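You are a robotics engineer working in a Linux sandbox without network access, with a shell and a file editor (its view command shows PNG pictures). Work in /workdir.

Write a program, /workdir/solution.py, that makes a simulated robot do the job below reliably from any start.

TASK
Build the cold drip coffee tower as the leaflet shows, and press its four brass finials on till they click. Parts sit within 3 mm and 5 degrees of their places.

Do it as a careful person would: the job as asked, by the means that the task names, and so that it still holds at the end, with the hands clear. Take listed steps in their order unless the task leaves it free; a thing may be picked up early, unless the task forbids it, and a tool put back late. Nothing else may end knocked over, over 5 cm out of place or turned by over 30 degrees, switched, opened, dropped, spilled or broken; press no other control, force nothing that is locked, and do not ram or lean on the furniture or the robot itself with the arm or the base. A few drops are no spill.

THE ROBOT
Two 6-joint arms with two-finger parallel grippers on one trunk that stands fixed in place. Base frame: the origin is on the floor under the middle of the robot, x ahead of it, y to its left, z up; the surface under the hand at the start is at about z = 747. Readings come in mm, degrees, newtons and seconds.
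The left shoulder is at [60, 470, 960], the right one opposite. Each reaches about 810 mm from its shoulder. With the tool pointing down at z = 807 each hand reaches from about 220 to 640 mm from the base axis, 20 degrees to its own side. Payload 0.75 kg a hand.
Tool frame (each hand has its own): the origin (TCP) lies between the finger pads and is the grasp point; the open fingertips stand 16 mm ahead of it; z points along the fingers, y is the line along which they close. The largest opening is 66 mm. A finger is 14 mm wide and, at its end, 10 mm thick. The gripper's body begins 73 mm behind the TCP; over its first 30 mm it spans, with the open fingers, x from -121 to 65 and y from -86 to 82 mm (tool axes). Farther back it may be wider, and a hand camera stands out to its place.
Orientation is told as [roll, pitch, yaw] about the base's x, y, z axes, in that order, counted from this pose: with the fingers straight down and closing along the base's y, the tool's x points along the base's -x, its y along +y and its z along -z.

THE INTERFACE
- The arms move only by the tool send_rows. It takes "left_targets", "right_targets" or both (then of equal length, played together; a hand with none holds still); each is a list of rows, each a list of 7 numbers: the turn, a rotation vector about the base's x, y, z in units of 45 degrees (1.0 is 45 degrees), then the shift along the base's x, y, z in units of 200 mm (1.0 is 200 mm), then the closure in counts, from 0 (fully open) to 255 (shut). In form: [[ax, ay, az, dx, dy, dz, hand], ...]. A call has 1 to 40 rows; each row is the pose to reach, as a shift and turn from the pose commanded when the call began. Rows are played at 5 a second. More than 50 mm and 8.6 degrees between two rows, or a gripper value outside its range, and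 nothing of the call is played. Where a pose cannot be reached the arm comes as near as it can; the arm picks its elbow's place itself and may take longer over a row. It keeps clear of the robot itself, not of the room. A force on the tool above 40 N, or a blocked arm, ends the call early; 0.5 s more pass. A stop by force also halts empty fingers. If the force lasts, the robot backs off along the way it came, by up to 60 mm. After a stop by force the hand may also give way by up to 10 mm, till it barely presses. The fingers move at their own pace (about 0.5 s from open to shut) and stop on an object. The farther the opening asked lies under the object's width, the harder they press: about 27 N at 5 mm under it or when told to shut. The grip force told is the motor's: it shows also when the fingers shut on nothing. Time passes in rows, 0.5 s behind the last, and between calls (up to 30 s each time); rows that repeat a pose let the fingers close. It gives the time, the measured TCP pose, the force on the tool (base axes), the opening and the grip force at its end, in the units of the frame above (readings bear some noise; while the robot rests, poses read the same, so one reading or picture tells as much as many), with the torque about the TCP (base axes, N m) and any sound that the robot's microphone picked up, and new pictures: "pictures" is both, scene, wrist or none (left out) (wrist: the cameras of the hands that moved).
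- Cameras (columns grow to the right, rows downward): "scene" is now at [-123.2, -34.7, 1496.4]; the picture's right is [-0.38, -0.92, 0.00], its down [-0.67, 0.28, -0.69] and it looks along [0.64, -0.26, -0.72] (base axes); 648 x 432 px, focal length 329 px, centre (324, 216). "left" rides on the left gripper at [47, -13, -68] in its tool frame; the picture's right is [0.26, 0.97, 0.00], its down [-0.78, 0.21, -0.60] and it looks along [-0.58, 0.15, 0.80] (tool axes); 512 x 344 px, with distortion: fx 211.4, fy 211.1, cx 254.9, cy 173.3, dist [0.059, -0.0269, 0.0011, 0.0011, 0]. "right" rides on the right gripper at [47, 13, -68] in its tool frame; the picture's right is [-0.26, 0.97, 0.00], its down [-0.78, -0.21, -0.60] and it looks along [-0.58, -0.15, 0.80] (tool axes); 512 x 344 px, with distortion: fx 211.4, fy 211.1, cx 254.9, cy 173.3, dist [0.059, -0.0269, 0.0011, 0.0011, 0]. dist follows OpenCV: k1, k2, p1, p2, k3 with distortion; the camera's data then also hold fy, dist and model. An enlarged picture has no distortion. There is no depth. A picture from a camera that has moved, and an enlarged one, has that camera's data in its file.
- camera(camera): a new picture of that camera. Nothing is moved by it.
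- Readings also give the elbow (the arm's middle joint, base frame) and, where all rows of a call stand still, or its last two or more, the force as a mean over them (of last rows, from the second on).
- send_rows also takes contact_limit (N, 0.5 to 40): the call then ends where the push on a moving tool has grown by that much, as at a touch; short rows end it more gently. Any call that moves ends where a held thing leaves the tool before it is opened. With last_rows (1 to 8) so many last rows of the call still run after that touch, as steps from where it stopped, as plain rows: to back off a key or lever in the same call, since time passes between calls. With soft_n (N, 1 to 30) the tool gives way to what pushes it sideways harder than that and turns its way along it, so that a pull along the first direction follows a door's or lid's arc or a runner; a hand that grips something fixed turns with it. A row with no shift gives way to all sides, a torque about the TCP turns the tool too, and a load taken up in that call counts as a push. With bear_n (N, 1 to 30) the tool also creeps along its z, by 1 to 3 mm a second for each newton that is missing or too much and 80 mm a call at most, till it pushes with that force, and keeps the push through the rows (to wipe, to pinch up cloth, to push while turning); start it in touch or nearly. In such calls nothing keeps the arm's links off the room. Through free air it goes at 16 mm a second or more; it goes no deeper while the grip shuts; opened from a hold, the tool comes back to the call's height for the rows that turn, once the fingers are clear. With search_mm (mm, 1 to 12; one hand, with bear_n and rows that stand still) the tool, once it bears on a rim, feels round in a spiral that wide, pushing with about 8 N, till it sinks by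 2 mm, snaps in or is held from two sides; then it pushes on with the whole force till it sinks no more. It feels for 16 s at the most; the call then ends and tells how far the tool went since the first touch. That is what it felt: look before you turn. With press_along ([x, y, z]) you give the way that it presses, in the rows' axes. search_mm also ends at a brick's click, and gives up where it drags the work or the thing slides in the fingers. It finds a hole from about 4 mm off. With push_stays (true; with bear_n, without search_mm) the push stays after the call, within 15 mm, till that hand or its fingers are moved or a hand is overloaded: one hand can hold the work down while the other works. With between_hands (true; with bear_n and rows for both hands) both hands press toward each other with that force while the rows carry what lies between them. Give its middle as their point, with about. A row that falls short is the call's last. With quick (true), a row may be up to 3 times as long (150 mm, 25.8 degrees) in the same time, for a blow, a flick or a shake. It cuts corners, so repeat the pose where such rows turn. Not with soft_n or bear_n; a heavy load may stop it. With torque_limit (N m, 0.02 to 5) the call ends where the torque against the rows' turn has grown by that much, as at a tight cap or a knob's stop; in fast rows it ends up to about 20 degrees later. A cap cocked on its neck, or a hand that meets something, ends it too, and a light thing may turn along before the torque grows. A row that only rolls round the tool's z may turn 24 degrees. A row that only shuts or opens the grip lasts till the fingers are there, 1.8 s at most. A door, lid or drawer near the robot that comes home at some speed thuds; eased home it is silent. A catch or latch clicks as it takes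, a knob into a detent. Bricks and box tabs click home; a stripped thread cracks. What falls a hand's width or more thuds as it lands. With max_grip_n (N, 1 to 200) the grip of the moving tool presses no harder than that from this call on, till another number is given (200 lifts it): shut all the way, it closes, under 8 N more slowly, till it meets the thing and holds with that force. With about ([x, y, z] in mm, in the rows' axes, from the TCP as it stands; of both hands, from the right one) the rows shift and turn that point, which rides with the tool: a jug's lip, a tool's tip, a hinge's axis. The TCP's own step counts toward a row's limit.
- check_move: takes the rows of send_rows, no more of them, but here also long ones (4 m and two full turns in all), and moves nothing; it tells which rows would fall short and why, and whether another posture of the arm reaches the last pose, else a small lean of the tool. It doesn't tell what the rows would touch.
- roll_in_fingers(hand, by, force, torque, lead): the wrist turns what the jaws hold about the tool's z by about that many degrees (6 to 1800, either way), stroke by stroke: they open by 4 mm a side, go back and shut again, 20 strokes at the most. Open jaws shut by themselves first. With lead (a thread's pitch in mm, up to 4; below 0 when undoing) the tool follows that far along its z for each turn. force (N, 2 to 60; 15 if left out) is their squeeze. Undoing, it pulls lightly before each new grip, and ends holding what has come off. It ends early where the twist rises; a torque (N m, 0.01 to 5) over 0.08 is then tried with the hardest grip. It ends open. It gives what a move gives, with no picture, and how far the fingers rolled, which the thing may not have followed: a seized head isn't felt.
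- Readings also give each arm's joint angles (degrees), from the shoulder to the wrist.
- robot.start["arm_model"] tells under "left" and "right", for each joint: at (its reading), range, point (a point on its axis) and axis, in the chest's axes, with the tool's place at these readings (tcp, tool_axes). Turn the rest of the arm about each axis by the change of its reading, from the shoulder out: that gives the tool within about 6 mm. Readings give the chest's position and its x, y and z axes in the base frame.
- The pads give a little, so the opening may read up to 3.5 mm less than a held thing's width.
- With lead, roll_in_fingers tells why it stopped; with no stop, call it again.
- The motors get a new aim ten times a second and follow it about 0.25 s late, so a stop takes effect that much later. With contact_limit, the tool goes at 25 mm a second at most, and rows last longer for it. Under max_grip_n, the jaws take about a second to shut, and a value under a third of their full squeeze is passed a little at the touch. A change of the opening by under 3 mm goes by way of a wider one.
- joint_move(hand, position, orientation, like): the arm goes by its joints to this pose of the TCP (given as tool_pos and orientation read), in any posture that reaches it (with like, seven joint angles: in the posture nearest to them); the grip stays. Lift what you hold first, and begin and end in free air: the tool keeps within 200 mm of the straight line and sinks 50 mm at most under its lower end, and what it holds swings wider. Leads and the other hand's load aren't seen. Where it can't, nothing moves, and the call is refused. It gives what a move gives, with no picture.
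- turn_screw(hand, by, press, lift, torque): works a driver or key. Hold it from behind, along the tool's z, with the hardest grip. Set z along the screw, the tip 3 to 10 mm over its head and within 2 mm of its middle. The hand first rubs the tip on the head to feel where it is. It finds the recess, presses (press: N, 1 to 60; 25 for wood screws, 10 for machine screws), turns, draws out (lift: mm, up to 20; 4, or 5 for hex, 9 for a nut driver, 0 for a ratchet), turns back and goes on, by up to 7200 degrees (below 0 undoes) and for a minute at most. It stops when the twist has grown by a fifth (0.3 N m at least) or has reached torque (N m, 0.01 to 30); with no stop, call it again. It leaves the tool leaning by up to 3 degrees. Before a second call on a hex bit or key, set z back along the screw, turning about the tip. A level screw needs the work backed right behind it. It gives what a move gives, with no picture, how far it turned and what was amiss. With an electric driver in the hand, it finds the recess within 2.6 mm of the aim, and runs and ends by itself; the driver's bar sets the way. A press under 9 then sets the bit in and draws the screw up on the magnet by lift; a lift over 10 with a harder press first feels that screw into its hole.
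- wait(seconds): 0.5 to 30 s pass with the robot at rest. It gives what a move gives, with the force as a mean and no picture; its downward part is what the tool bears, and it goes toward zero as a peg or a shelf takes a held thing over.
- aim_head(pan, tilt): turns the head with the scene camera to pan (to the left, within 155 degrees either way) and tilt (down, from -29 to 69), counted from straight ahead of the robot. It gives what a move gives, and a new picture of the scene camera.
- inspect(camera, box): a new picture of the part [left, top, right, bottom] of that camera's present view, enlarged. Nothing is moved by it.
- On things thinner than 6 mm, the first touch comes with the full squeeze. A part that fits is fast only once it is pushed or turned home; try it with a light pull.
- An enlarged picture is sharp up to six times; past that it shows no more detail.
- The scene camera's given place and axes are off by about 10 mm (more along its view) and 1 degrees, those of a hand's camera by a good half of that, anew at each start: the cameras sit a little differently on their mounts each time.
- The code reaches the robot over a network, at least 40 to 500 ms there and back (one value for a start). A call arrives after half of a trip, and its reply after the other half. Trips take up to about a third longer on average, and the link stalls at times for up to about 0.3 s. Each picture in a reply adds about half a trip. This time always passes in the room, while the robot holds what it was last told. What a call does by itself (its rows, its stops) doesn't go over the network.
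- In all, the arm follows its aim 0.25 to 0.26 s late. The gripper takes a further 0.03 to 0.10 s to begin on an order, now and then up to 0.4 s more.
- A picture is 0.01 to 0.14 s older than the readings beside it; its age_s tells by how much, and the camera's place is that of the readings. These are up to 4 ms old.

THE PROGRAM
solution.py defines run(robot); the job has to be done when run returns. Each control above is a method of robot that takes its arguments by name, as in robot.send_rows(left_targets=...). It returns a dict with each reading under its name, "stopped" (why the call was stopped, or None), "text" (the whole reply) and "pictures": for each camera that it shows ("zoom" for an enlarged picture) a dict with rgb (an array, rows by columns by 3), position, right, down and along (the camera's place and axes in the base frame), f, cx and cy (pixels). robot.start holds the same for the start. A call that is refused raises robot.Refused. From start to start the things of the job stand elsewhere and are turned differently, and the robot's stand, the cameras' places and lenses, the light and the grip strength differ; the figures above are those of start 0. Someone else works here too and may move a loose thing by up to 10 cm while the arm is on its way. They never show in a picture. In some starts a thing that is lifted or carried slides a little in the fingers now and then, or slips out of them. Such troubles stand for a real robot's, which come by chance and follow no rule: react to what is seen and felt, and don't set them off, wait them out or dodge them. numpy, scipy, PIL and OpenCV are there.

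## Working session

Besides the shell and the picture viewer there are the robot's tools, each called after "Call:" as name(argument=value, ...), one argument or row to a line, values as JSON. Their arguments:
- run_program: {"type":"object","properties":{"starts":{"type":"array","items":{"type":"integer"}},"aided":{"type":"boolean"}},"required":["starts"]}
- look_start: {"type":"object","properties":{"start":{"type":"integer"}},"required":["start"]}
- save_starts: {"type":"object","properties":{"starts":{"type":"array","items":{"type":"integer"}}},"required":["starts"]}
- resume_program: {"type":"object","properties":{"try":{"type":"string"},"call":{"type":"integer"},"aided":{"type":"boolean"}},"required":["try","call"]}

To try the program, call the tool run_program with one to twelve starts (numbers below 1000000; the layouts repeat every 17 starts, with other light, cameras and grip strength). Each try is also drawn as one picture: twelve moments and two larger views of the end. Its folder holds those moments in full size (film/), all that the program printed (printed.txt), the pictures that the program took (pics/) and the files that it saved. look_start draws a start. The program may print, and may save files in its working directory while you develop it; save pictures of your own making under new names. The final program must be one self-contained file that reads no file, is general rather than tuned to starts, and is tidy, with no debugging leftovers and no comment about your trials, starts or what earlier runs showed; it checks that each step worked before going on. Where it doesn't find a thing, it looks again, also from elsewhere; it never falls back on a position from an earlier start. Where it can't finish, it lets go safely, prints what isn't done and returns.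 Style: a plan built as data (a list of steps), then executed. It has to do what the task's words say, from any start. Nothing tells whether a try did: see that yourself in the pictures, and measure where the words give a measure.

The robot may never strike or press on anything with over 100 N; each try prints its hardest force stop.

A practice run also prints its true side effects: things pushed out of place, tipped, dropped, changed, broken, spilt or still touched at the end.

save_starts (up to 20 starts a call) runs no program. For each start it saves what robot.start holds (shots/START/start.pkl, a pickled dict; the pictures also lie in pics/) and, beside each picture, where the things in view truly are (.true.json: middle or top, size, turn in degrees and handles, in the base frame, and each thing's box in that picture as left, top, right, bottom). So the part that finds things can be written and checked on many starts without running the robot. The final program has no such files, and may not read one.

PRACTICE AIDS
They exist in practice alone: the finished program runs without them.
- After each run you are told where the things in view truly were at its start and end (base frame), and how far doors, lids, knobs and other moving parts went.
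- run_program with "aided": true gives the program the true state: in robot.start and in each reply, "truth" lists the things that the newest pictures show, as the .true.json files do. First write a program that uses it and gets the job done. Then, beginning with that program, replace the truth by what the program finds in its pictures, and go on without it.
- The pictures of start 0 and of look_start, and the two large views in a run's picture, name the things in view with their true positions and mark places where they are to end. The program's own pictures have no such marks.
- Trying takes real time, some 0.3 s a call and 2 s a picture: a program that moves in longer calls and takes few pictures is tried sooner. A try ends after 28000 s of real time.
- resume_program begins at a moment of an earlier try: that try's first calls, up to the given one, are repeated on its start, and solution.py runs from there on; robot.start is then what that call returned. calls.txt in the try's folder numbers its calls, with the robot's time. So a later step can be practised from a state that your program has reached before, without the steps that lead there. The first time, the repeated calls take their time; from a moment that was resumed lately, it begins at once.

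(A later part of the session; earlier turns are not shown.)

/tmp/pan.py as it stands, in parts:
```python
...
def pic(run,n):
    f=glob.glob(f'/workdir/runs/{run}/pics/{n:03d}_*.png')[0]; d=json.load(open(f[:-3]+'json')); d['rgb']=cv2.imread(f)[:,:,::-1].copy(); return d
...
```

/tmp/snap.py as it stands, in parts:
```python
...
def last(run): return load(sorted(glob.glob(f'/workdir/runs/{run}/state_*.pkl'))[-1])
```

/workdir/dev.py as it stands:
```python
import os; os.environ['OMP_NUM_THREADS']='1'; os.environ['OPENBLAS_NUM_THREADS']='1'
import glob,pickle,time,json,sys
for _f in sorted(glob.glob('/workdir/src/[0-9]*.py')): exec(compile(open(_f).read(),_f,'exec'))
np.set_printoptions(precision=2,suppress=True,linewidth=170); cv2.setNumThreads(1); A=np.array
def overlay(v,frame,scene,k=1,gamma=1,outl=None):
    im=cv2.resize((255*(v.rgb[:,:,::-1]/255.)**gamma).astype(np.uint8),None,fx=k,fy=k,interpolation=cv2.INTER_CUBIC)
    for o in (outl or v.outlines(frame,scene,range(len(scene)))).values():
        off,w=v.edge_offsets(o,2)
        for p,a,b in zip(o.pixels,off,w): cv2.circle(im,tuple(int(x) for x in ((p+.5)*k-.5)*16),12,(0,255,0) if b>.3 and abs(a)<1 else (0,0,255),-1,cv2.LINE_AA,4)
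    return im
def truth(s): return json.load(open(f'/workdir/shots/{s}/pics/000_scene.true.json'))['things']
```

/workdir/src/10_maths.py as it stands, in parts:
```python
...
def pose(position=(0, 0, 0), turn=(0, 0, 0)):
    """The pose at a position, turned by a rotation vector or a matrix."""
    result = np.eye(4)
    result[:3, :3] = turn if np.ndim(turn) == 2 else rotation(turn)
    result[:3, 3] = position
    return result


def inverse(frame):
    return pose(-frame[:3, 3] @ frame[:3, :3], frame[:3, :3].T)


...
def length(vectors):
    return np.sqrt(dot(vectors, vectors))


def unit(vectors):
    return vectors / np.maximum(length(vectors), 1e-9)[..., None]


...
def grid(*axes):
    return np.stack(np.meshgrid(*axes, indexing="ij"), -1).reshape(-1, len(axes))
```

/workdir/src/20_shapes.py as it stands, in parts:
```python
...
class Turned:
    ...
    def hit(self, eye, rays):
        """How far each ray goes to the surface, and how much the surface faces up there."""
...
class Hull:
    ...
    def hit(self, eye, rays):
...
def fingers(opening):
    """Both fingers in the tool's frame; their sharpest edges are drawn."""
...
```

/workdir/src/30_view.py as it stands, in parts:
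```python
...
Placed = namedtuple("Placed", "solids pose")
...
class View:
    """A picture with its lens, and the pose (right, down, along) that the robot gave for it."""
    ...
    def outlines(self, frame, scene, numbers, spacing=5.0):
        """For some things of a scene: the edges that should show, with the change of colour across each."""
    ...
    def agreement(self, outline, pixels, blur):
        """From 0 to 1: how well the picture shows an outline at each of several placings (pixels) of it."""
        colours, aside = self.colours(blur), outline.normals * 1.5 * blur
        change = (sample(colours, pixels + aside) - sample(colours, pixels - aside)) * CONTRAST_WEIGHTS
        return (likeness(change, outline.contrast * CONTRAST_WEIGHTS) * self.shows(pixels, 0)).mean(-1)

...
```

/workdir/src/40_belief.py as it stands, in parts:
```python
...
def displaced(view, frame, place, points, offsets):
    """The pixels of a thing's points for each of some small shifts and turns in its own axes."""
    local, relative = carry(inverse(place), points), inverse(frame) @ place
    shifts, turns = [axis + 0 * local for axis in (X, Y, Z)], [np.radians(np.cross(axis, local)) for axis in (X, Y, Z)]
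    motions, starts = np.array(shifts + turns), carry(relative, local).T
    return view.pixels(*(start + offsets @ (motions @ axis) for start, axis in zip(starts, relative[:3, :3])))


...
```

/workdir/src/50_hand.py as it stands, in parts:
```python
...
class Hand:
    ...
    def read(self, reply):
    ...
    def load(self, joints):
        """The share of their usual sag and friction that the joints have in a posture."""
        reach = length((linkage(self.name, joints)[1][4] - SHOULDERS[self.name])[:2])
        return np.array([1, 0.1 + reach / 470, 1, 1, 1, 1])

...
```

```bash
cd /workdir; cat runs/039_start228/log.txt | cut -c1-260; cat runs/039_start228/printed.txt; python3 /tmp/mp.py 039_start228 512 0 14 16 19 2>&1 | tail -3; cat /tmp/mp.py; cat /tmp/snap.py
```

```text
#1 t3 send l x13 p[ 348.9   63.1 1021.2] F[-8.4 12.3 -5.3] g66.2 0.1  
#2 t6 join l x0 p[ 232.9  497.6 1032.8] F[ 5.3 -0.2  3.9] g66.2 0.0  
#3 t7 send r x4 p[ 396.3 -330.4 1081.9] F[-0.3  0.5 -5.6] g65.9 0.0  
#4 t9 join r x0 p[ 232.9 -498.2 1032.5] F[ 6.7 -0.6  3.6] g65.9 0.0  
#5 t10 aim_  
  search scene 0.84[454.   2.] 0.14[479.  94.] 0.11[361.  25.] 0.10[ 554. -235.] 0.09[458. -62.]
  search scene 0.74[ 521. -285.] 0.14[ 576. -265.] 0.14[ 472. -271.] 0.09[ 739. -337.] 0.08[ 581. -222.]
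  search scene 0.64[509. 198.] 0.31[349. 192.] 0.28[670. 206.] 0.13[301. 489.] 0.12[576. 201.]
  search scene 0.81[ 625. -262.] 0.51[ 626. -213.] 0.48[ 626. -313.] 0.28[ 627. -163.] 0.24[ 625. -362.]
  search scene 0.86[ 398. -228.] 0.24[ 491. -415.] 0.08[707. -74.] 0.08[706.  32.] 0.08[758. 232.]
  search scene 0.72[ 480. -408.] 0.19[ 388. -224.] 0.12[ 518. -376.] 0.08[ 655. -309.] 0.08[ 658. -212.]
  search scene 0.72[608.  22.] 0.25[471. 243.] 0.19[632. 249.] 0.19[475. 146.] 0.18[535. 246.]
  search scene 0.89[647. -57.] 0.19[341. 148.] 0.17[494. 156.] 0.15[515. 174.] 0.11[509. 239.]
  search scene 0.79[396. 359.] 0.75[671.  53.] 0.74[646. 350.] 0.73[598. 309.] 0.58[ 681. -559.]
  search scene 0.69[726. 108.] 0.31[728. 165.] 0.28[726. 216.] 0.27[726.  46.] 0.27[725. -29.]
#10 t44 send l x15 p[257.9 232.5 953.1] F[0.4 1.3 5.3] g66.2 0.0  
#11 t46 send l x3 p[257.5 232.5 952.7] F[ 0.8 -0.1  4.3] g7.9 0.0  
#13 t48 send l x3 p[256.6 232.  952.1] F[-2.2 -0.6  3.8] g33.6 0.0  
#15 t50 send l x3 p[256.7 231.9 952.2] F[-0.3  1.9  0.3] g65.8 0.2  
Traceback (most recent call last):
  File "solution.py", line 2171, in run
    try: _run(robot)
         ~~~~^^^^^^^
  File "solution.py", line 2032, in run
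    prepare(world)
    ~~~~~~~^^^^^^^
  File "solution.py", line 2021, in prepare
    learn_arms(world)
    ~~~~~~~~~~^^^^^^^
  File "solution.py", line 1407, in learn_arms
    world.calibrate(hand)
    ~~~~~~~~~~~~~~~^^^^^^
  File "solution.py", line 1049, in calibrate
    outline = view.outlines(frame, [Placed(fingers(opening), hand.pose())], [0], 10)[0]
              ~~~~~~~~~~~~~~~~~~~~~~~~~~~~~~~~~~~~~~~~~~~~~~~~~~~~~~~~~~~~~~~~~~~~~~^^^
KeyError: 0

left offsets [0. 0. 0. 0. 0. 0. 0. 0. 0.] sag [-0.08, -0.92, -0.49, 0.0, -0.24, -0.14] [0.13, 1.08, 0.38, 0.12, 0.21, 0.16]
right offsets [0. 0. 0. 0. 0. 0. 0. 0. 0.] sag [0.0, -1.2, -0.55, 0.0, -0.1, 0.0] [0.11, 1.0, 0.36, 0.12, 0.17, 0.12]
 line 2021, in prepare
    learn_arms(world)
    ~~~~~~~~~~^^^^^^^
  File "solution.py", line 1407, in learn_arms
    world.calibrate(hand)
    ~~~~~~~~~~~~~~~^^^^^^
  File "solution.py", line 1049, in calibrate
    outline = view.outlines(frame, [Placed(fingers(opening), hand.pose())], [0], 10)[0]
              ~~~~~~~~~~~~~~~~~~~~~~~~~~~~~~~~~~~~~~~~~~~~~~~~~~~~~~~~~~~~~~~~~~~~~~^^^
KeyError: 0

calls 16 t 50.1 cpu 81 MB 183
import sys,glob,cv2,numpy as np
d=sys.argv[1]; W=int(sys.argv[2]); ims=[]
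for n in sys.argv[3:]:
    f=(glob.glob(f'/workdir/runs/{d}/film/{n[1:]}_*') if n[0]=='f' else glob.glob(f'/workdir/runs/{d}/pics/{int(n):03d}_*.png'))[0]
    im=cv2.resize(cv2.imread(f),(W,W*2//3),interpolation=cv2.INTER_AREA); cv2.putText(im,f.split('/')[-1][:-4],(4,16),0,.55,(0,255,255),2); ims.append(im)
c=max(1,1320//W)
while len(ims)%c: ims.append(ims[0]*0)
cv2.imwrite('/workdir/pics/ov.jpg',np.vstack([np.hstack(ims[i:i+c]) for i in range(0,len(ims),c)]),[1,90])
import sys; _argv=sys.argv[:]; sys.argv=sys.argv[:1]
exec(open('/workdir/dev.py').read())
def load(path):
    class U(pickle.Unpickler):
        def persistent_load(self, p): return None if p == 'robot' else globals()[p[6:]]
    w = U(open(path, 'rb')).load()
    for t in w.things: t.solids = SHAPES[t.kind]
    return w
def last(run): return load(sorted(glob.glob(f'/workdir/runs/{run}/state_*.pkl'))[-1])
```

View /workdir/pics/ov.jpg

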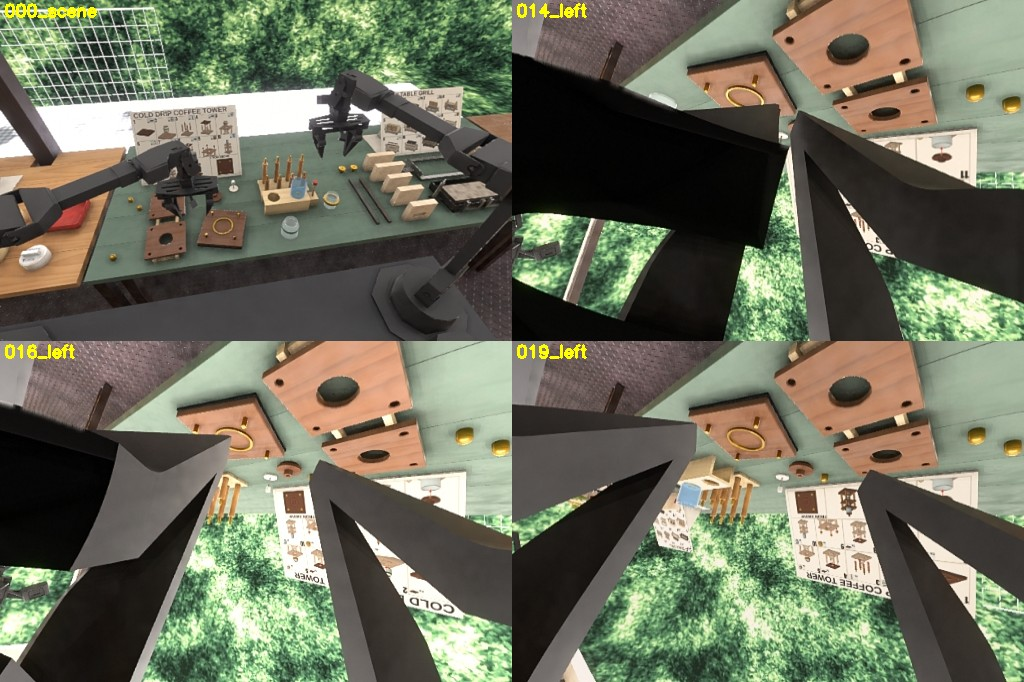

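```bash
cd /workdir; cat src/40_belief.py src/45_find.py; cat dev.py; cat /tmp/pan.py; sed -n '/^def fingers/,/^def housing/p' src/20_shapes.py
```

```text
# ---------------------------------------------------------------- what is believed about the world

class Belief:
    """One joint Gaussian over the small corrections of all cameras, arms and things."""

    def __init__(self):
        self.mean, self.covariance = np.zeros(0), np.zeros((0, 0))

    def add(self, spread):
        own = len(self.mean) + np.arange(len(spread))
        self.mean, self.covariance = np.pad(self.mean, (0, len(own))), np.pad(self.covariance, (0, len(own)))
        self.loosen(own, spread)
        return own

    def loosen(self, own, spread):
        self.covariance[own, own] += np.square(spread)

    def fade(self, own, share, spread):
        """Keeps only a share of what is known about some corrections, whose natural spread is given."""
        self.mean[own] *= share
        self.covariance[own] *= share
        self.covariance[:, own] *= share
        self.loosen(own, np.sqrt(1 - share ** 2) * np.asarray(spread))

    def freeze(self, own):
        """Takes some corrections as exactly known."""
        rows = self.covariance[own]
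        self.covariance -= rows.T @ np.linalg.solve(rows[:, own], rows)

    def slopes(self, body, other):
        """How the pose of a body, as seen from another and in its own axes, changes with the corrections."""
        def relative(values):
            return inverse(other.pose(values)) @ body.pose(values)

        back, slopes = inverse(relative(self.mean)), np.zeros((6, len(self.mean)))
        for index in set(body.corrections) | set(other.corrections):
            values = self.mean.copy()
            values[index] += 1e-3
            change = back @ relative(values)
            slopes[:, index] = np.r_[change[:3, 3], np.degrees(change[[2, 0, 1], [1, 2, 0]])] / 1e-3
        return slopes

    def learn(self, slopes, spread, information, pull):
        gain = self.covariance @ slopes.T @ np.linalg.inv(np.eye(6) + information @ spread)
        self.mean = self.mean + gain @ pull
        self.covariance = self.covariance - gain @ information @ slopes @ self.covariance
        self.covariance = (self.covariance + self.covariance.T) / 2


class Body:
    """Something whose pose, counted from a parent (or the room), is known up to a small correction."""

    def __init__(self, belief, local, spread, parent=None):
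        self.belief, self.local, self.parent = belief, local, parent
        self.own = belief.add(spread)

    @property
    def corrections(self):
        return [*self.own, *(self.parent.corrections if self.parent else ())]

    def pose(self, values=None):
        values = self.belief.mean if values is None else values
        local = self.local @ pose(*values[self.own].reshape(2, 3))
        return self.parent.pose(values) @ local if self.parent else local

    def put(self, frame, spread, parent=None):
        """Forgets where it was; it is now at a pose, and rides with a parent."""
        self.belief.fade(self.own, 0, spread)
        self.local, self.parent = inverse(parent.pose()) @ frame if parent else frame, parent

    def loosen(self, frame, spread):
        """It may have shifted along and turned about the axes of a frame."""
        local = inverse(self.pose()) @ frame
        axes = local[:3, :3].T
        motions = np.block([[axes, 0 * axes], [np.radians(np.cross(local[:3, 3], axes)), axes]]).T * spread
        self.belief.covariance[np.ix_(self.own, self.own)] += motions @ motions.T

    def assume(self, frame, spread):
        """Takes it as known that it is at a pose, relative to its parent."""
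        slopes, gap = np.eye(len(self.belief.mean))[self.own], inverse(self.pose()) @ frame
        information = np.diag(np.square(spread) ** -1.0)
        self.belief.learn(slopes, slopes @ self.belief.covariance @ slopes.T, information,
                          information @ np.r_[gap[:3, 3], turn_of(gap)])


class Thing(Body):
    def __init__(self, belief, kind, local, spread, parent=None):
        super().__init__(belief, local, spread, parent)
        self.kind, self.solids = kind, SHAPES[kind]


def displaced(view, frame, place, points, offsets):
    """The pixels of a thing's points for each of some small shifts and turns in its own axes."""
    local, relative = carry(inverse(place), points), inverse(frame) @ place
    shifts, turns = [axis + 0 * local for axis in (X, Y, Z)], [np.radians(np.cross(axis, local)) for axis in (X, Y, Z)]
    motions, starts = np.array(shifts + turns), carry(relative, local).T
    return view.pixels(*(start + offsets @ (motions @ axis) for start, axis in zip(starts, relative[:3, :3])))


def pixel_slopes(view, frame, place, outline):
    return np.moveaxis(displaced(view, frame, place, outline.points, np.eye(6) / 100) - outline.pixels, 0, -1) * 100


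def rough_match(view, frame, place, outline, spread):
    """The most likely offset of a thing, by drawing offsets within their spread from coarse to fine."""
    outline = Outline(*(values[::1 + len(values) // 70] for values in outline))
    slopes, root = pixel_slopes(view, frame, place, outline), np.linalg.cholesky(spread)
    _, gains, axes = np.linalg.svd(slopes.reshape(-1, 6) @ root / np.sqrt(len(slopes)), full_matrices=False)
    if gains[0] < 0.8:
        return np.zeros(6)
    best, width = np.zeros((1, 6)), np.full(6, 1.5)
    for blur in [blur for blur in (8, 4, 2, 1) if blur == 1 or blur < gains[0] / 2]:
        for _ in range(2):
            count = int(np.clip(60 * np.prod(np.maximum(gains * width / blur, 1)), 150, 3000))
            draws = np.vstack([best, best[RANDOM.integers(len(best), size=count)]
                               + RANDOM.normal(size=(count, 6)) * width * (gains > 0.3 * blur)])
            pixels = displaced(view, frame, place, outline.points, draws @ axes @ root.T)
            merit = view.agreement(outline, pixels, blur) - 0.006 * (draws ** 2).sum(1)
            best, width = draws[np.argsort(-merit)[:12]], np.minimum(width, 1.3 * blur / gains)
    return root @ axes.T @ best[0]


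def match(sight, number, spread, rough):
    """Fits one thing of a scene to a picture. Gives the quality, information and pull, or None if it is hidden."""
    view, frame, scene, offset = sight.view, sight.frame, list(sight.scene), np.zeros(6)
    solids, start = scene[number]
    for reach in (None, 3.5, 2.0) if rough else (3.5, 2.0):
        place = start @ pose(*offset.reshape(2, 3))
        scene[number] = Placed(solids, place)
        outline = view.outlines(frame, scene, [number]).get(number)
        if outline is None or len(outline.points) < 8:
            return None
        if reach is None:
            offset = rough_match(view, frame, place, outline, spread)
            continue
        slopes = np.einsum("nk,nki->ni", outline.normals, pixel_slopes(view, frame, place, outline))
        gaps, sureness = view.edge_offsets(outline, reach)
        noise = np.hypot(0.35, 0.12 * view.focal[0] / length(outline.points - frame[:3, 3]))
        gaps, misfit = gaps + slopes @ offset, gaps
        for tolerance in (reach, 0.5 * reach, 0.3 * reach):
            weights = sureness / (1 + (misfit / np.maximum(tolerance, noise)) ** 2) ** 2
            weights = weights / noise ** 2 * min(1.0, 40 / len(weights))
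            information, pull = slopes.T @ (slopes * weights[:, None]), slopes.T @ (weights * gaps)
            offset = spread @ np.linalg.solve(np.eye(6) + information @ spread, pull)
            misfit = gaps - slopes @ offset
    return (sureness * np.exp(-0.5 * (misfit / (0.4 + noise)) ** 2)).mean(), information, pull


# ---------------------------------------------------------------- finding things

TABLE_HUE = np.array([-0.14, 0.10])
Find = namedtuple("Find", "merit pose shown", defaults=[1.0])


def set_at(place, group):
    return [Placed(solids, place @ local) for solids, local in group]


def corners_of(group):
    return np.vstack([carry(frame, solid.corners) for solids, frame in group for solid in solids])


def scan(sight, group, place, offsets, blur):
    """How well a picture shows a group of things at each offset from a place."""
    view, frame, scene = sight
    numbers = range(len(scene), len(scene) + len(group))
    outlines = view.outlines(frame, scene + set_at(place, group), numbers, 3 + 2 * blur)
    if not outlines:
        return np.zeros(len(offsets))
    outline = Outline(*(np.concatenate(values) for values in zip(*outlines.values())))
    outline = Outline(*(values[::1 + int(len(values) * blur / 250)] for values in outline))
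    local = (offsets.reshape(-1, 3) @ place[:3, :3]).reshape(-1, 6)
    return view.agreement(outline, displaced(view, frame, place, outline.points, local), blur)


def hue_fit(sight, group, place):
    """How well the colours inside a group's outline suit it, and the share of it that shows."""
    (view, frame, scene), corners, group = sight, corners_of(group), set_at(place, group)
    points = carry(place, RANDOM.uniform(corners.min(0), corners.max(0), (300, 3)))
    rays, pixels = unit(points - frame[:3, 3]), view.project(frame, points)
    _, owner, colour = cast(scene + group, frame[:3, 3], rays)
    shown = (owner >= len(scene)) & view.shows(pixels)
    if not shown.any():
        return 0.0, 0.0
    misfit = length(sample(view.colours(1), pixels[shown])[:, 1:] - TABLE_HUE - colour[shown, 1:])
    allowed = 0.06 + 0.25 * length(colour[shown, 1:])
    return np.exp(-0.5 * (misfit / allowed) ** 2).mean(), shown.sum() / (cast(group, frame[:3, 3], rays)[1] >= 0).sum()


def coarseness(sight, group, point):
    """The size of a group, and the blur in pixels and the step in mm that suit a search for it near a point."""
    size, pixel = length(corners_of(group[:1])[:, :2]).max(), length(sight.frame[:3, 3] - point) / sight.view.focal[0]
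    blur = int(np.clip(2 ** np.round(np.log2(size / pixel / 15)), 2, 4))
    return size, blur, 1.5 * blur * pixel


def polish(sight, group, place, turning):
    """Shifts a group, and turns it if that matters, till it suits a picture best."""
    size, blur, step = coarseness(sight, group, place[:3, 3])
    for level in (blur, blur / 2, blur / 4, 1):
        span = np.linspace(-1, 1, 7) * step * level / blur
        near = grid(span, span, [0], [0], [0], 1.5 * np.degrees(span / size) if turning else [0])
        merits = scan(sight, group, place, near, max(level, 1))
        place = moved(place, near[merits.argmax()])
    fit, shown = hue_fit(sight, group, place)
    return Find(merits.max() * np.sqrt(fit * min(1, 1.5 * shown)), place, shown)


def search(sight, group, area, yaws, level=TABLE, count=8):
    """The best places for a group on a level, within an area (x from, x to, y from, y to) and among some yaws."""
    centre = np.array([np.mean(area[:2]), np.mean(area[2:]), level])
    size, blur, step = coarseness(sight, group, centre)
    widths = np.subtract(area[1::2], area[::2])
    counts = np.ceil(widths / length(sight.frame[:3, 3] - centre) * 7)
    cell, gap, finds = widths / counts, min(size, 40), []
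    offsets = grid(*(np.arange(-width / 2, width / 2, step) for width in cell), *[[0]] * 4)
    for corner, yaw in itertools.product(grid(*map(np.arange, counts)), yaws):
        place = pose([*(area[::2] + (corner + 0.5) * cell), level], yaw * Z)
        merits = scan(sight._replace(scene=[]), group, place, offsets, blur)
        for _ in range(5):
            best = merits.argmax()
            finds.append(Find(merits[best], shifted(place, offsets[best, :3])))
            merits[length(offsets - offsets[best]) < gap] = -1
    return distinct([polish(sight, group, find.pose, len(yaws) > 1) for find in distinct(finds, gap)[:count]], gap)


def distinct(finds, gap):
    kept = []
    for find in sorted(finds, key=lambda find: -find.merit)[:200]:
        if all(length(find.pose[:3, 3] - other.pose[:3, 3]) > gap or find.pose[0, :2] @ other.pose[0, :2] < 0
               for other in kept):
            kept.append(find)
    return kept


def stitched(overview, tiles, boxes):
    """One picture from four enlarged quarters, each brought to the brightness of the overview."""
    parts = [tile["rgb"] * np.float32(overview["rgb"][top:bottom, left:right].mean() / tile["rgb"].mean())
             for tile, (left, top, right, bottom) in zip(tiles, boxes)]
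    return {**tiles[0], "rgb": np.vstack([np.hstack(parts[:2]), np.hstack(parts[2:])])}


import os; os.environ['OMP_NUM_THREADS']='1'; os.environ['OPENBLAS_NUM_THREADS']='1'
import glob,pickle,time,json,sys
for _f in sorted(glob.glob('/workdir/src/[0-9]*.py')): exec(compile(open(_f).read(),_f,'exec'))
np.set_printoptions(precision=2,suppress=True,linewidth=170); cv2.setNumThreads(1); A=np.array
def overlay(v,frame,scene,k=1,gamma=1,outl=None):
    im=cv2.resize((255*(v.rgb[:,:,::-1]/255.)**gamma).astype(np.uint8),None,fx=k,fy=k,interpolation=cv2.INTER_CUBIC)
    for o in (outl or v.outlines(frame,scene,range(len(scene)))).values():
        off,w=v.edge_offsets(o,2)
        for p,a,b in zip(o.pixels,off,w): cv2.circle(im,tuple(int(x) for x in ((p+.5)*k-.5)*16),12,(0,255,0) if b>.3 and abs(a)<1 else (0,0,255),-1,cv2.LINE_AA,4)
    return im
def truth(s): return json.load(open(f'/workdir/shots/{s}/pics/000_scene.true.json'))['things']
exec(open('/tmp/snap.py').read())
def pic(run,n):
    f=glob.glob(f'/workdir/runs/{run}/pics/{n:03d}_*.png')[0]; d=json.load(open(f[:-3]+'json')); d['rgb']=cv2.imread(f)[:,:,::-1].copy(); return d
def pano(run,n=None):
    if n is None: n=int(sorted(glob.glob(f'/workdir/runs/{run}/pics/*_zoom.png'))[0].split('/')[-1][:3])-1
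    ov=pic(run,n); step=round(ov['f']*.24); x,y=324,216
    boxes = [[int(x + 3 * step * (i - 1)), int(y + 2 * step * (j - 1)), int(x + 3 * step * i), int(y + 2 * step * j)] for j in (0, 1) for i in (0, 1)]
    return View('scene',stitched(ov,[pic(run,n+k) for k in (1,2,3,4)],boxes))
def fingers(opening):
    """Both fingers in the tool's frame; their sharpest edges are drawn."""
    solids = []
    for side in (-1, 1):
        tip_1, tip_2, tip_3, tip_4, low_1, low_2, bend_1, bend_2, *rear = (np.array([
            (8.6, 0.1, 16), (-1.4, 0.1, 16), (8.6, 1.2, 16), (-1.4, 1.2, 16), (-23, 6, -45), (-23, 20, -45),
            (16.8, 4.1, -25), (16.8, 19.5, -25), (30, 6, -48), (30, 22, -48), (-25, 8, -73), (-25, 22, -73),
            (30, 8, -73), (30, 22, -73)]) + Y * opening / 2) * (1, side, 1)
        solids += [Hull("black", [tip_1, tip_2, tip_3, tip_4, low_1, low_2, bend_1, bend_2],
                        lines=[(tip_1, tip_2), (tip_2, low_1), (tip_3, bend_2), (tip_1, bend_1)]),
                   Hull("black", [low_1, low_2, bend_1, bend_2, *rear])]
    return solids


def housing(hand):
```

```bash
cd /workdir; cat > /tmp/mount.py <<'E'
exec(open('/tmp/pan.py').read())
import re
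rows=[]
for d in sorted(glob.glob('/workdir/runs/03[5679]_start*')):
    st=sorted(glob.glob(d+'/state_*.pkl'))
    if not st: continue
    w=load(st[0])
    out=[]
    for n in ('left','right'):
        h=w.hands[n]; h.world=w
        m=inverse(h.pose())@w.cameras[n].pose()
        out.append(np.r_[m[:3,3], m[:3,2], w.lenses[n].focal[0]])
    print(d[-12:], out[0], out[1])
E
python3 /tmp/mount.py; sed -n '/^def housing/,/^def /p' src/20_shapes.py; sed -n '/^class Hull/,/^def /p' src/20_shapes.py
```

```text
035_start182 [ 56.13 -13.87 -67.31  -0.58   0.15   0.8  211.4 ] [ 52.69  12.85 -68.79  -0.57  -0.15   0.8  211.4 ]
035_start183 [ 34.45 -11.17 -52.48  -0.58   0.16   0.8  211.4 ] [ 58.45   9.5  -74.25  -0.57  -0.15   0.81 211.4 ]
035_start184 [ 42.49 -17.51 -58.3   -0.58   0.16   0.8  211.4 ] [ 35.16  10.58 -63.11  -0.58  -0.16   0.8  211.4 ]
035_start185 [ 51.41 -15.69 -81.57  -0.58   0.15   0.8  211.4 ] [ 53.62   8.24 -70.14  -0.56  -0.15   0.82 211.4 ]
035_start186 [ 52.92 -15.62 -70.72  -0.56   0.15   0.81 211.4 ] [ 48.12  13.56 -66.54  -0.57  -0.15   0.81 211.4 ]
035_start187 [ 44.46  -7.84 -66.28  -0.58   0.14   0.8  211.4 ] [ 44.67   9.94 -65.85  -0.57  -0.15   0.81 211.4 ]
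035_start188 [ 43.27 -13.09 -64.88  -0.58   0.15   0.8  211.4 ] [ 35.37  10.51 -55.63  -0.58  -0.16   0.8  211.4 ]
035_start189 [ 49.53 -11.01 -69.5   -0.58   0.16   0.8  211.4 ] [ 40.33   6.99 -63.86  -0.57  -0.14   0.81 211.4 ]
035_start190 [ 49.23 -14.09 -65.69  -0.58   0.15   0.8  211.4 ] [ 47.23  12.   -62.65  -0.57  -0.16   0.8  211.4 ]
035_start191 [ 57.77 -14.39 -75.95  -0.58   0.14   0.8  211.4 ] [ 53.48   6.19 -70.1   -0.57  -0.16   0.81 211.4 ]
035_start192 [ 49.47  -8.27 -66.16  -0.57   0.15   0.81 211.4 ] [ 47.1   13.27 -55.98  -0.57  -0.15   0.8  211.4 ]
035_start198 [ 47.45 -12.45 -65.48  -0.59   0.15   0.8  211.4 ] [ 48.28   8.2  -64.08  -0.58  -0.15   0.8  211.4 ]
036_start200 [ 49.13  -4.57 -71.19  -0.58   0.14   0.8  211.4 ] [ 55.03  17.23 -72.19  -0.58  -0.15   0.8  211.4 ]
036_start201 [ 50.44 -14.49 -68.    -0.58   0.15   0.8  211.4 ] [ 52.71  16.37 -66.3   -0.57  -0.15   0.81 211.4 ]
036_start202 [ 46.39 -18.8  -80.09  -0.58   0.15   0.8  211.4 ] [ 47.83   9.78 -63.47  -0.57  -0.15   0.8  211.4 ]
036_start203 [ 41.54 -11.86 -52.35  -0.59   0.15   0.8  211.4 ] [ 46.81  14.03 -64.3   -0.58  -0.15   0.8  211.4 ]
036_start204 [ 42.26 -16.08 -59.63  -0.57   0.15   0.8  211.4 ] [ 52.83  12.19 -71.32  -0.58  -0.16   0.8  211.4 ]
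036_start205 [ 54.41 -15.71 -70.53  -0.58   0.15   0.8  211.4 ] [ 51.89   9.95 -65.83  -0.58  -0.15   0.8  211.4 ]
036_start206 [ 43.23 -20.21 -72.    -0.58   0.15   0.8  211.4 ] [ 48.53  12.69 -70.2   -0.57  -0.16   0.8  211.4 ]
036_start207 [ 44.41  -8.82 -62.59  -0.58   0.15   0.8  211.4 ] [ 52.92  13.4  -73.31  -0.57  -0.15   0.81 211.4 ]
036_start208 [ 45.21  -3.82 -62.87  -0.57   0.15   0.8  211.4 ] [ 47.64  12.82 -78.04  -0.58  -0.16   0.8  211.4 ]
036_start209 [ 48.13 -13.39 -70.25  -0.58   0.15   0.8  211.4 ] [ 44.21   8.75 -71.97  -0.58  -0.16   0.8  211.4 ]
036_start210 [ 46.64 -12.21 -60.92  -0.57   0.16   0.81 211.4 ] [ 46.31   6.51 -61.47  -0.58  -0.16   0.8  211.4 ]
036_start211 [ 52.69 -19.24 -74.25  -0.58   0.15   0.8  211.4 ] [ 49.95  11.45 -60.44  -0.57  -0.15   0.81 211.4 ]
037_start212 [ 40.41  -5.28 -59.75  -0.58   0.14   0.8  211.4 ] [ 51.61  10.43 -65.98  -0.58  -0.16   0.8  211.4 ]
037_start213 [ 43.23 -18.34 -66.76  -0.58   0.15   0.8  211.4 ] [ 53.94   9.49 -69.65  -0.58  -0.16   0.8  211.4 ]
037_start214 [ 43.12  -8.23 -68.24  -0.58   0.14   0.8  211.4 ] [ 48.22  14.05 -70.96  -0.57  -0.16   0.81 211.4 ]
037_start215 [ 52.65 -12.12 -81.69  -0.58   0.15   0.8  211.4 ] [ 48.77  12.82 -72.13  -0.58  -0.15   0.8  211.4 ]
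037_start216 [ 49.75 -16.06 -67.47  -0.57   0.15   0.81 211.4 ] [ 44.43  10.56 -68.18  -0.58  -0.15   0.8  211.4 ]
037_start217 [ 42.76 -12.94 -67.99  -0.58   0.16   0.8  211.4 ] [ 36.46  11.15 -62.28  -0.58  -0.16   0.8  211.4 ]
037_start218 [ 48.8  -16.86 -69.52  -0.57   0.15   0.81 211.4 ] [ 42.65  12.49 -59.83  -0.58  -0.15   0.8  211.4 ]
037_start219 [ 43.24 -12.41 -65.42  -0.57   0.16   0.8  211.4 ] [ 45.44  12.18 -68.7   -0.57  -0.15   0.81 211.4 ]
037_start220 [ 47.41 -14.34 -70.94  -0.58   0.15   0.8  211.4 ] [ 46.62  17.4  -72.3   -0.58  -0.15   0.8  211.4 ]
037_start221 [ 54.56 -23.   -78.35  -0.58   0.15   0.8  211.4 ] [ 50.47  12.13 -63.84  -0.59  -0.15   0.8  211.4 ]
037_start222 [ 48.05 -12.19 -63.22  -0.58   0.15   0.8  211.4 ] [ 48.03  11.83 -58.93  -0.58  -0.16   0.8  211.4 ]
037_start223 [ 47.63  -9.14 -63.67  -0.57   0.16   0.8  211.4 ] [ 51.1   12.61 -72.08  -0.58  -0.16   0.8  211.4 ]
039_start224 [ 50.58 -14.84 -73.5   -0.58   0.15   0.8  211.4 ] [ 51.1   11.06 -65.99  -0.57  -0.18   0.8  211.4 ]
039_start225 [ 45.89  -6.56 -67.03  -0.58   0.15   0.8  211.4 ] [ 52.64  12.66 -69.86  -0.57  -0.15   0.81 211.4 ]
039_start226 [ 42.34  -6.03 -59.81  -0.58   0.15   0.8  211.4 ] [ 48.96  18.03 -65.66  -0.58  -0.14   0.8  211.4 ]
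039_start227 [ 53.59 -16.   -72.41  -0.58   0.15   0.8  211.4 ] [ 49.94  11.88 -69.23  -0.57  -0.15   0.8  211.4 ]
039_start228 [ 32.72 -14.61 -58.95  -0.58   0.15   0.8  211.4 ] [ 47.23  11.27 -67.35  -0.58  -0.15   0.8  211.4 ]
039_start229 [ 54.03 -13.85 -70.68  -0.58   0.15   0.8  211.4 ] [ 52.47  13.53 -70.81  -0.58  -0.15   0.8  211.4 ]
039_start230 [ 45.34 -14.04 -70.92  -0.57   0.14   0.81 211.4 ] [ 50.99  17.2  -66.69  -0.58  -0.15   0.8  211.4 ]
039_start231 [ 47.81 -11.39 -69.97  -0.57   0.15   0.81 211.4 ] [ 48.24  14.15 -66.8   -0.58  -0.16   0.8  211.4 ]
039_start232 [ 40.91 -13.24 -71.    -0.57   0.16   0.8  211.4 ] [ 54.67  19.52 -78.28  -0.58  -0.15   0.8  211.4 ]
039_start233 [ 38.78  -8.05 -56.3   -0.58   0.15   0.8  211.4 ] [ 45.66  11.62 -67.05  -0.58  -0.15   0.8  211.4 ]
039_start236 [ 49.36 -10.21 -71.93  -0.57   0.15   0.81 211.4 ] [ 54.01  12.53 -70.78  -0.57  -0.16   0.8  211.4 ]
039_start237 [ 34.94 -17.45 -49.71  -0.57   0.14   0.81 211.4 ] [ 37.99   6.73 -65.21  -0.58  -0.15   0.8  211.4 ]
def housing(hand):
    """The gripper behind its fingers: the rail, the wrist, the camera in use and the bracket opposite."""
    aside = -13 if hand == "left" else 13
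    return [block("black", *sides, plain=True) for sides in (
        ((-20, 20), (-86, 86), (-100, -73)), ((-35, 35), (-45, 45), (-215, -100)),
        ((30, 65), (aside - 12, aside + 12), (-95, -73)), ((-121, -20), (-25, 25), (-125, -73)))]


def pin(bottom, top, at=(0, 0)):
class Hull:
    """A convex solid, from its corners; round holes (x, y, radius) may pass through it along z."""

    def __init__(self, material, corners, holes=(), lines=()):
        self.material = MATERIALS.index(material)
        self.corners = np.array(corners, float)
        self.planes = np.unique(ConvexHull(self.corners).equations.round(6), axis=0)
        self.holes = holes
        self.lines = np.array(lines, float)

    def hit(self, eye, rays):
        rate = rays @ self.planes[:, :3].T
        reach = -(self.planes[:, :3] @ eye + self.planes[:, 3]) / np.where(rate == 0, 1e-9, rate)
        entries = np.where(rate < 0, reach, -np.inf)
        entry = np.maximum(entries.max(1), 0)
        solid = (entry > 0) & (entry < np.where(rate >= 0, reach, np.inf).min(1))
        for x, y, radius in self.holes:
            solid &= length(eye[:2] + entry[:, None] * rays[:, :2] - (x, y)) > radius
        return np.where(solid, entry, np.inf), self.planes[entries.argmax(1), 2]

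    def distance(self, points):
        gaps = (points @ self.planes[:, :3].T + self.planes[:, 3]).max(1)
        for x, y, radius in self.holes:
            gaps = np.maximum(gaps, radius - length(points[:, :2] - (x, y)))
        return gaps

    def edges(self, eye, step):
        return [line(start, end, step) for start, end in self.lines]


def line(start, end, step):
```

```bash
cd /workdir; cat > /tmp/cal.py <<'E'
exec(open('/tmp/pan.py').read())
run='039_start228'
w=last(run)
for h in w.hands.values(): h.world=w
hand=w.hands['left']; camera=w.cameras['left']
print('corr', w.belief.mean[camera.own], 'local', camera.local[:3,3], 'now', (inverse(hand.pose())@camera.pose())[:3,3])
shots=[(View('left',pic(run,n)),o) for n,o in ((14,7.9),(16,33.6),(19,65.8))]
w.belief.mean[camera.own]=0
frame=camera.pose()
for view,o in shots:
    r=view.outlines(frame,[Placed(fingers(o),hand.pose())],[0],10); print(o,{k:len(v.points) for k,v in r.items()})
ims=[overlay(v,frame,[Placed(fingers(o),hand.pose())]) for v,o in shots]
span=np.linspace(-13,13,15); offsets=grid(span,span,2*span,[0],[0],[0]); merits=np.zeros(len(offsets))
for view,o in shots:
    outline=view.outlines(frame,[Placed(fingers(o),hand.pose())],[0],10)[0]
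    merits+=view.agreement(outline,displaced(view,frame,frame,outline.points,-offsets),3)
print(offsets[merits.argmax()], merits.max())
w.belief.mean[camera.own[:3]]+=offsets[merits.argmax(),:3]
frame=camera.pose(); print((inverse(hand.pose())@camera.pose())[:3,3])
for view,o in shots:
    r=view.outlines(frame,[Placed(fingers(o),hand.pose())],[0],10); print(o,{k:len(v.points) for k,v in r.items()})
ims2=[overlay(v,frame,[Placed(fingers(o),hand.pose())]) for v,o in shots]
cv2.imwrite('/workdir/pics/ov.jpg',np.vstack([np.hstack(ims),np.hstack(ims2)]))
E
python3 /tmp/cal.py
```

```text
corr [-5.57  7.43 14.86  0.    0.    0.  ] local [ 48.48 -13.02 -66.45] now [ 32.72 -14.61 -58.95]
7.9 {0: 50}
33.6 {0: 59}
65.8 {0: 59}
[-5.57  7.43 14.86  0.    0.    0.  ] 2.065438930795955
[ 32.72 -14.61 -58.95]
7.9 {}
33.6 {0: 67}
65.8 {0: 70}
```

View /workdir/pics/ov.jpg

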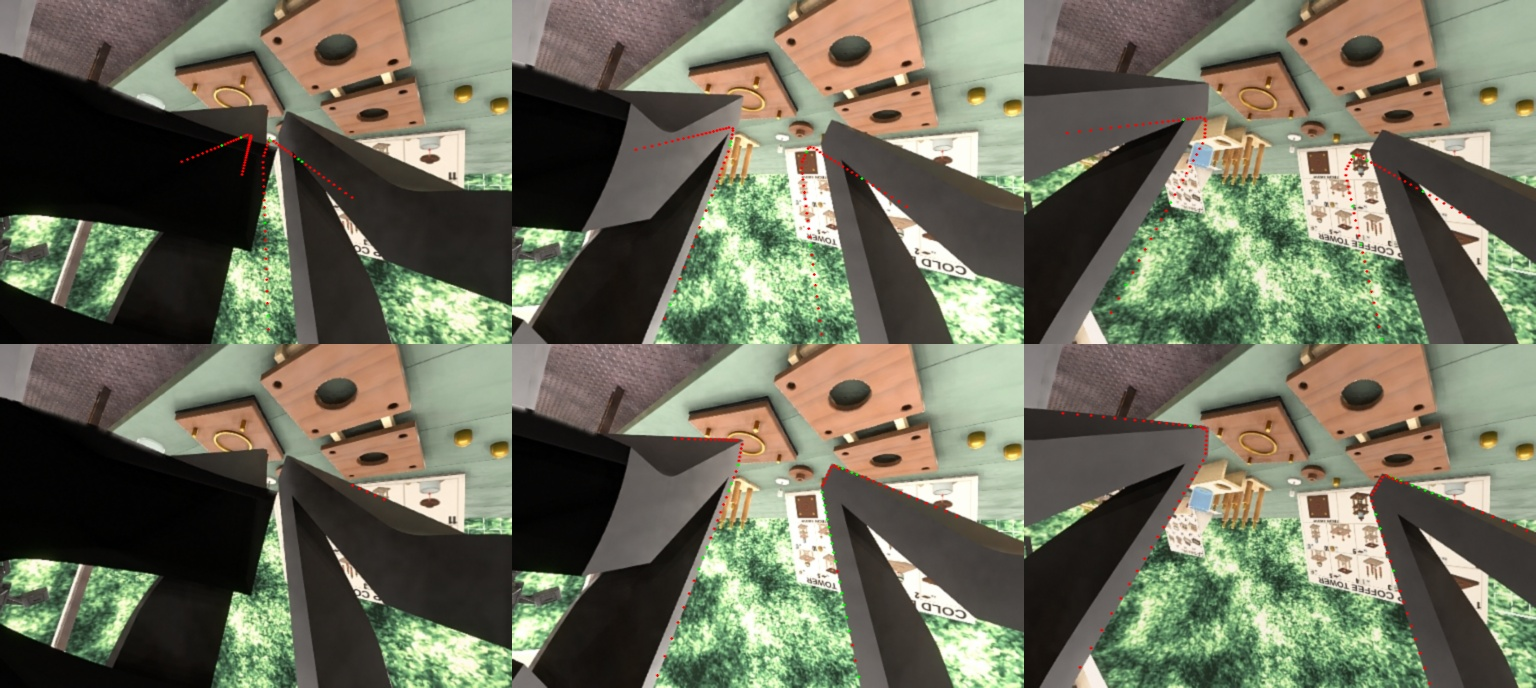

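```bash
cd /workdir; cat > /tmp/cal2.py <<'E'
exec(open('/tmp/pan.py').read())
def mask(view,frame,solids,k=4):
    ys,xs=np.mgrid[0:344:k,0:512:k]
    px=np.stack([xs,ys],-1).reshape(-1,1,2).astype(np.float64)
    K=np.array([[view.focal[0],0,view.centre[0]],[0,view.focal[1],view.centre[1]],[0,0,1]])
    n=cv2.undistortPoints(px,K,np.array(view.distortion)).reshape(-1,2)
    rays=unit(np.c_[n,np.ones(len(n))])@frame[:3,:3].T
    out=np.full(len(rays),-1); best=np.full(len(rays),np.inf)
    for i,s in enumerate(solids):
        d,_=s.hit(frame[:3,3],rays); m=d<best; out[m]=i; best[m]=d[m]
    return cv2.resize(out.reshape(ys.shape).astype(np.float32),(512,344),interpolation=cv2.INTER_NEAREST)
def show(view,frame,solids):
    im=(255*(view.rgb[:,:,::-1]/255.)**.55).astype(np.uint8).copy(); m=mask(view,frame,solids)
    for i in range(len(solids)):
        cs,_=cv2.findContours((m==i).astype(np.uint8),cv2.RETR_LIST,cv2.CHAIN_APPROX_NONE)
        cv2.drawContours(im,cs,-1,[(0,255,255),(0,0,255),(255,255,0),(255,0,255),(255,0,0),(0,255,0)][i%6],1)
    return im
def shots_of(run,name):
    st=sorted(glob.glob(f'/workdir/runs/{run}/state_*.pkl')); w=load(st[0])
    for h in w.hands.values(): h.world=w
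    m=inverse(w.hands[name].pose())@w.cameras[name].pose()
    fs=sorted(glob.glob(f'/workdir/runs/{run}/pics/*_{name}.png'))[1:4]
    return m,[(View(name,pic(run,int(f.split('/')[-1][:3]))),o) for f,o in zip(fs,(7.9,33.6,65.8))]
if __name__=='__main__':
  rows=[]
  for run,name in (('039_start228','left'),('035_start183','left'),('035_start184','right')):
    m,shots=shots_of(run,name); print(m[:3,3])
    rows.append(np.hstack([show(v,m,fingers(o)) for v,o in shots]))
  cv2.imwrite('/workdir/pics/ov.jpg',np.vstack(rows))
E
python3 /tmp/cal2.py; sed -n '/^def learn_arms/,/^def /p' src/65_survey.py
```

```text
[ 32.72 -14.61 -58.95]
[ 34.45 -11.17 -52.48]
[ 35.16  10.58 -63.11]
```

View /workdir/pics/ov.jpg

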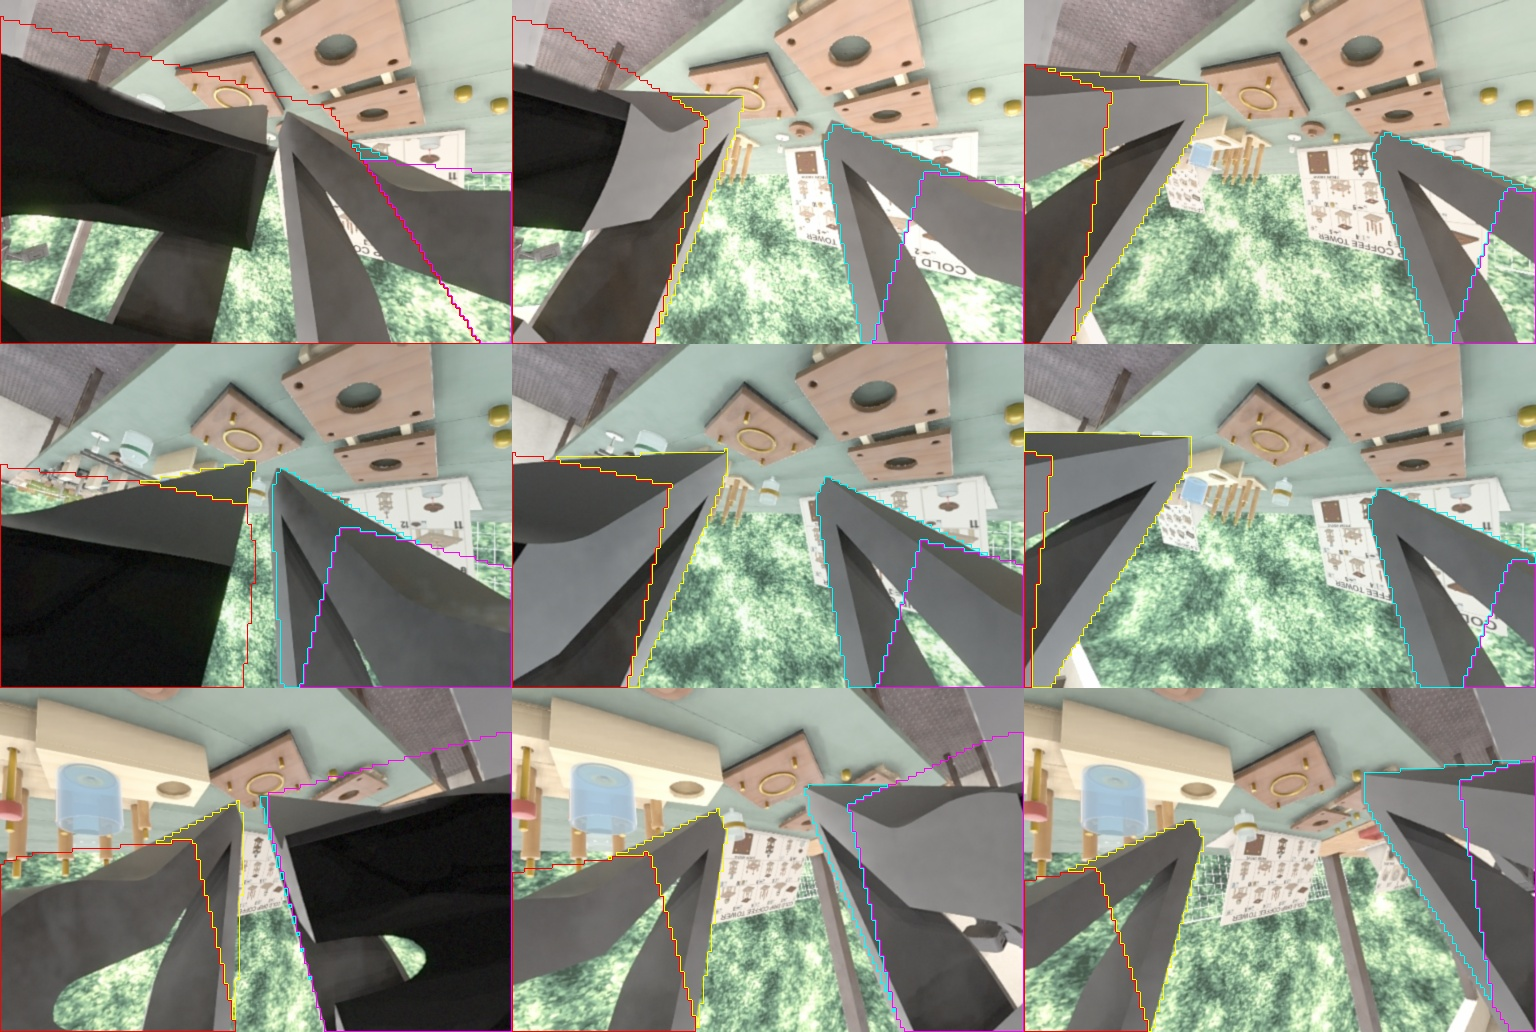

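```bash
cd /workdir; cat > /tmp/cal3.py <<'E'
__name__='x'
exec(open('/tmp/cal2.py').read())
def ray(view,m,px,mirror):
    K=np.array([[view.focal[0],0,view.centre[0]],[0,view.focal[1],view.centre[1]],[0,0,1]])
    n=cv2.undistortPoints(np.array([[px]],float),K,np.array(view.distortion)).ravel()
    d=m[:3,:3]@unit(np.r_[n,1]); s=np.array([1,mirror,1]); return m[:3,3]*s,d*s
def tri(obs):
    Aa=np.zeros((3,3));b=np.zeros(3)
    for o,d in obs: P=np.eye(3)-np.outer(d,d); Aa+=P;b+=P@o
    p=np.linalg.solve(Aa,b); return p,[round(float(length(np.cross(p-o,d))),2) for o,d in obs]
D={k:shots_of(*k) for k in (('039_start228','left'),('035_start183','left'),('035_start184','right'))}
def ob(k,i,px):
    m,shots=D[k]; o,d=ray(shots[i][0],m,px,-1 if k[1]=='left' else 1); return o-Y*shots[i][1]/2,d
a,b,c=D
print(tri([ob(a,0,(274,150)),ob(b,0,(231,221)),ob(c,0,(283,148)),ob(a,1,(118,103))]))
print(tri([ob(a,0,(250,247)),ob(c,0,(315,254)),ob(a,1,(72,228))]))
E
python3 /tmp/cal3.py; cat src/65_survey.py
```

```text
(array([ 24.31,   6.36, -43.55]), [0.38, 0.46, 0.72, 0.83])
(array([ 17.47,   7.19, -49.85]), [1.27, 2.08, 0.84])


# ---------------------------------------------------------------- the survey of the table

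WORKPLACE = (230, 800, -660, 600)
HEAD_AIMS = [(-6, 49), (15, 50), (-25, 50), (-6, 42)]
SQUARE, CROSSWISE, ANY_WAY, ROUND = range(0, 90, 10), range(-139, -40, 7), range(0, 360, 12), [0]

# What to look for: kind, number, the yaws that it may have, and where it may be.
BOARDS = [
    ("base", 1, SQUARE, WORKPLACE),
    ("stand", 1, CROSSWISE, WORKPLACE),
    ("rails", 1, CROSSWISE, WORKPLACE),
    ("rack", 1, CROSSWISE, WORKPLACE),
]
KIT = BOARDS + [
    ("carafe", 1, ROUND, WORKPLACE),
    ("chamber", 1, ROUND, WORKPLACE),
    ("lid", 1, ROUND, WORKPLACE),
    ("filter", 1, ROUND, WORKPLACE),
    ("finial", 4, ROUND, WORKPLACE),
    ("leaflet", 1, range(-120, -59, 5), (580, 820, -150, 450)),
]


def merit_needed(kind):
    """Finials have look-alikes among other brass ware, and the leaflet only matters as an obstacle."""
    return {"finial": 0.62, "leaflet": 0}.get(kind, 0.42)


def around(point, reach):
    """The area of the table round a point."""
    area = np.repeat(point[:2], 2) + reach * np.array([-1, 1, -1, 1])
    return np.clip(area, (220, 260, -800, -760), (780, 820, 760, 800))


def panorama(world, pan, tilt):
    """A sharp view of the table from the head, put together from four enlargements."""
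    overview = world.aim_head(pan, tilt)
    step, (x, y) = round(overview["f"] * 0.24), world.lenses["scene"].size // 2
    boxes = [[int(x + 3 * step * (i - 1)), int(y + 2 * step * (j - 1)), int(x + 3 * step * i), int(y + 2 * step * j)]
             for j in (0, 1) for i in (0, 1)]
    tiles = [world.call("inspect", camera="scene", box=box)["pictures"]["zoom"] for box in boxes]
    return View("scene", stitched(overview, tiles, boxes))


def enter(world, view, kind, place):
    """Adds a thing that was found, with those laid out on it, and fits them to the view."""
    things = [Thing(world.belief, kind, place, ON_TABLE)]
    things += [Thing(world.belief, name, pose(at), IN_GROUP, things[0]) for name, at in LAID_OUT.get(kind, [])]
    world.things += things
    for thing in things[1:] + things[:1]:
        if thing.kind not in ("leaflet", "rails"):
            world.fit(view, thing, rough=False)


def lacking(world, kit=KIT):
    return [entry for entry in kit if len(world.all_of(entry[0])) < entry[1]]


def take_stock(world, view, area=None):
    """Enters what a view shows of the things that were not found yet."""
    for kind, count, yaws, usual_area in lacking(world):
        group = [Placed(SHAPES[name], pose(at)) for name, at in [(kind, (0, 0, 0))] + LAID_OUT.get(kind, [])]
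        for merit, place, _ in search(world.sight(view), group, usual_area if area is None else area, yaws,
                                      count=8 + 3 * count):
            known = [length((thing.pose() - place)[:3, 3]) for thing in world.all_of(kind)]
            if merit > merit_needed(kind) and len(known) < count and min(known, default=np.inf) > 18:
                enter(world, view, kind, place)


def survey(world):
    """Finds the kit from the head, which turns further while a board is lacking."""
    for aim in HEAD_AIMS:
        take_stock(world, panorama(world, *aim))
        if not lacking(world, BOARDS):
            break
    if aim != HEAD_AIMS[0]:
        world.aim_head(*HEAD_AIMS[0])
```

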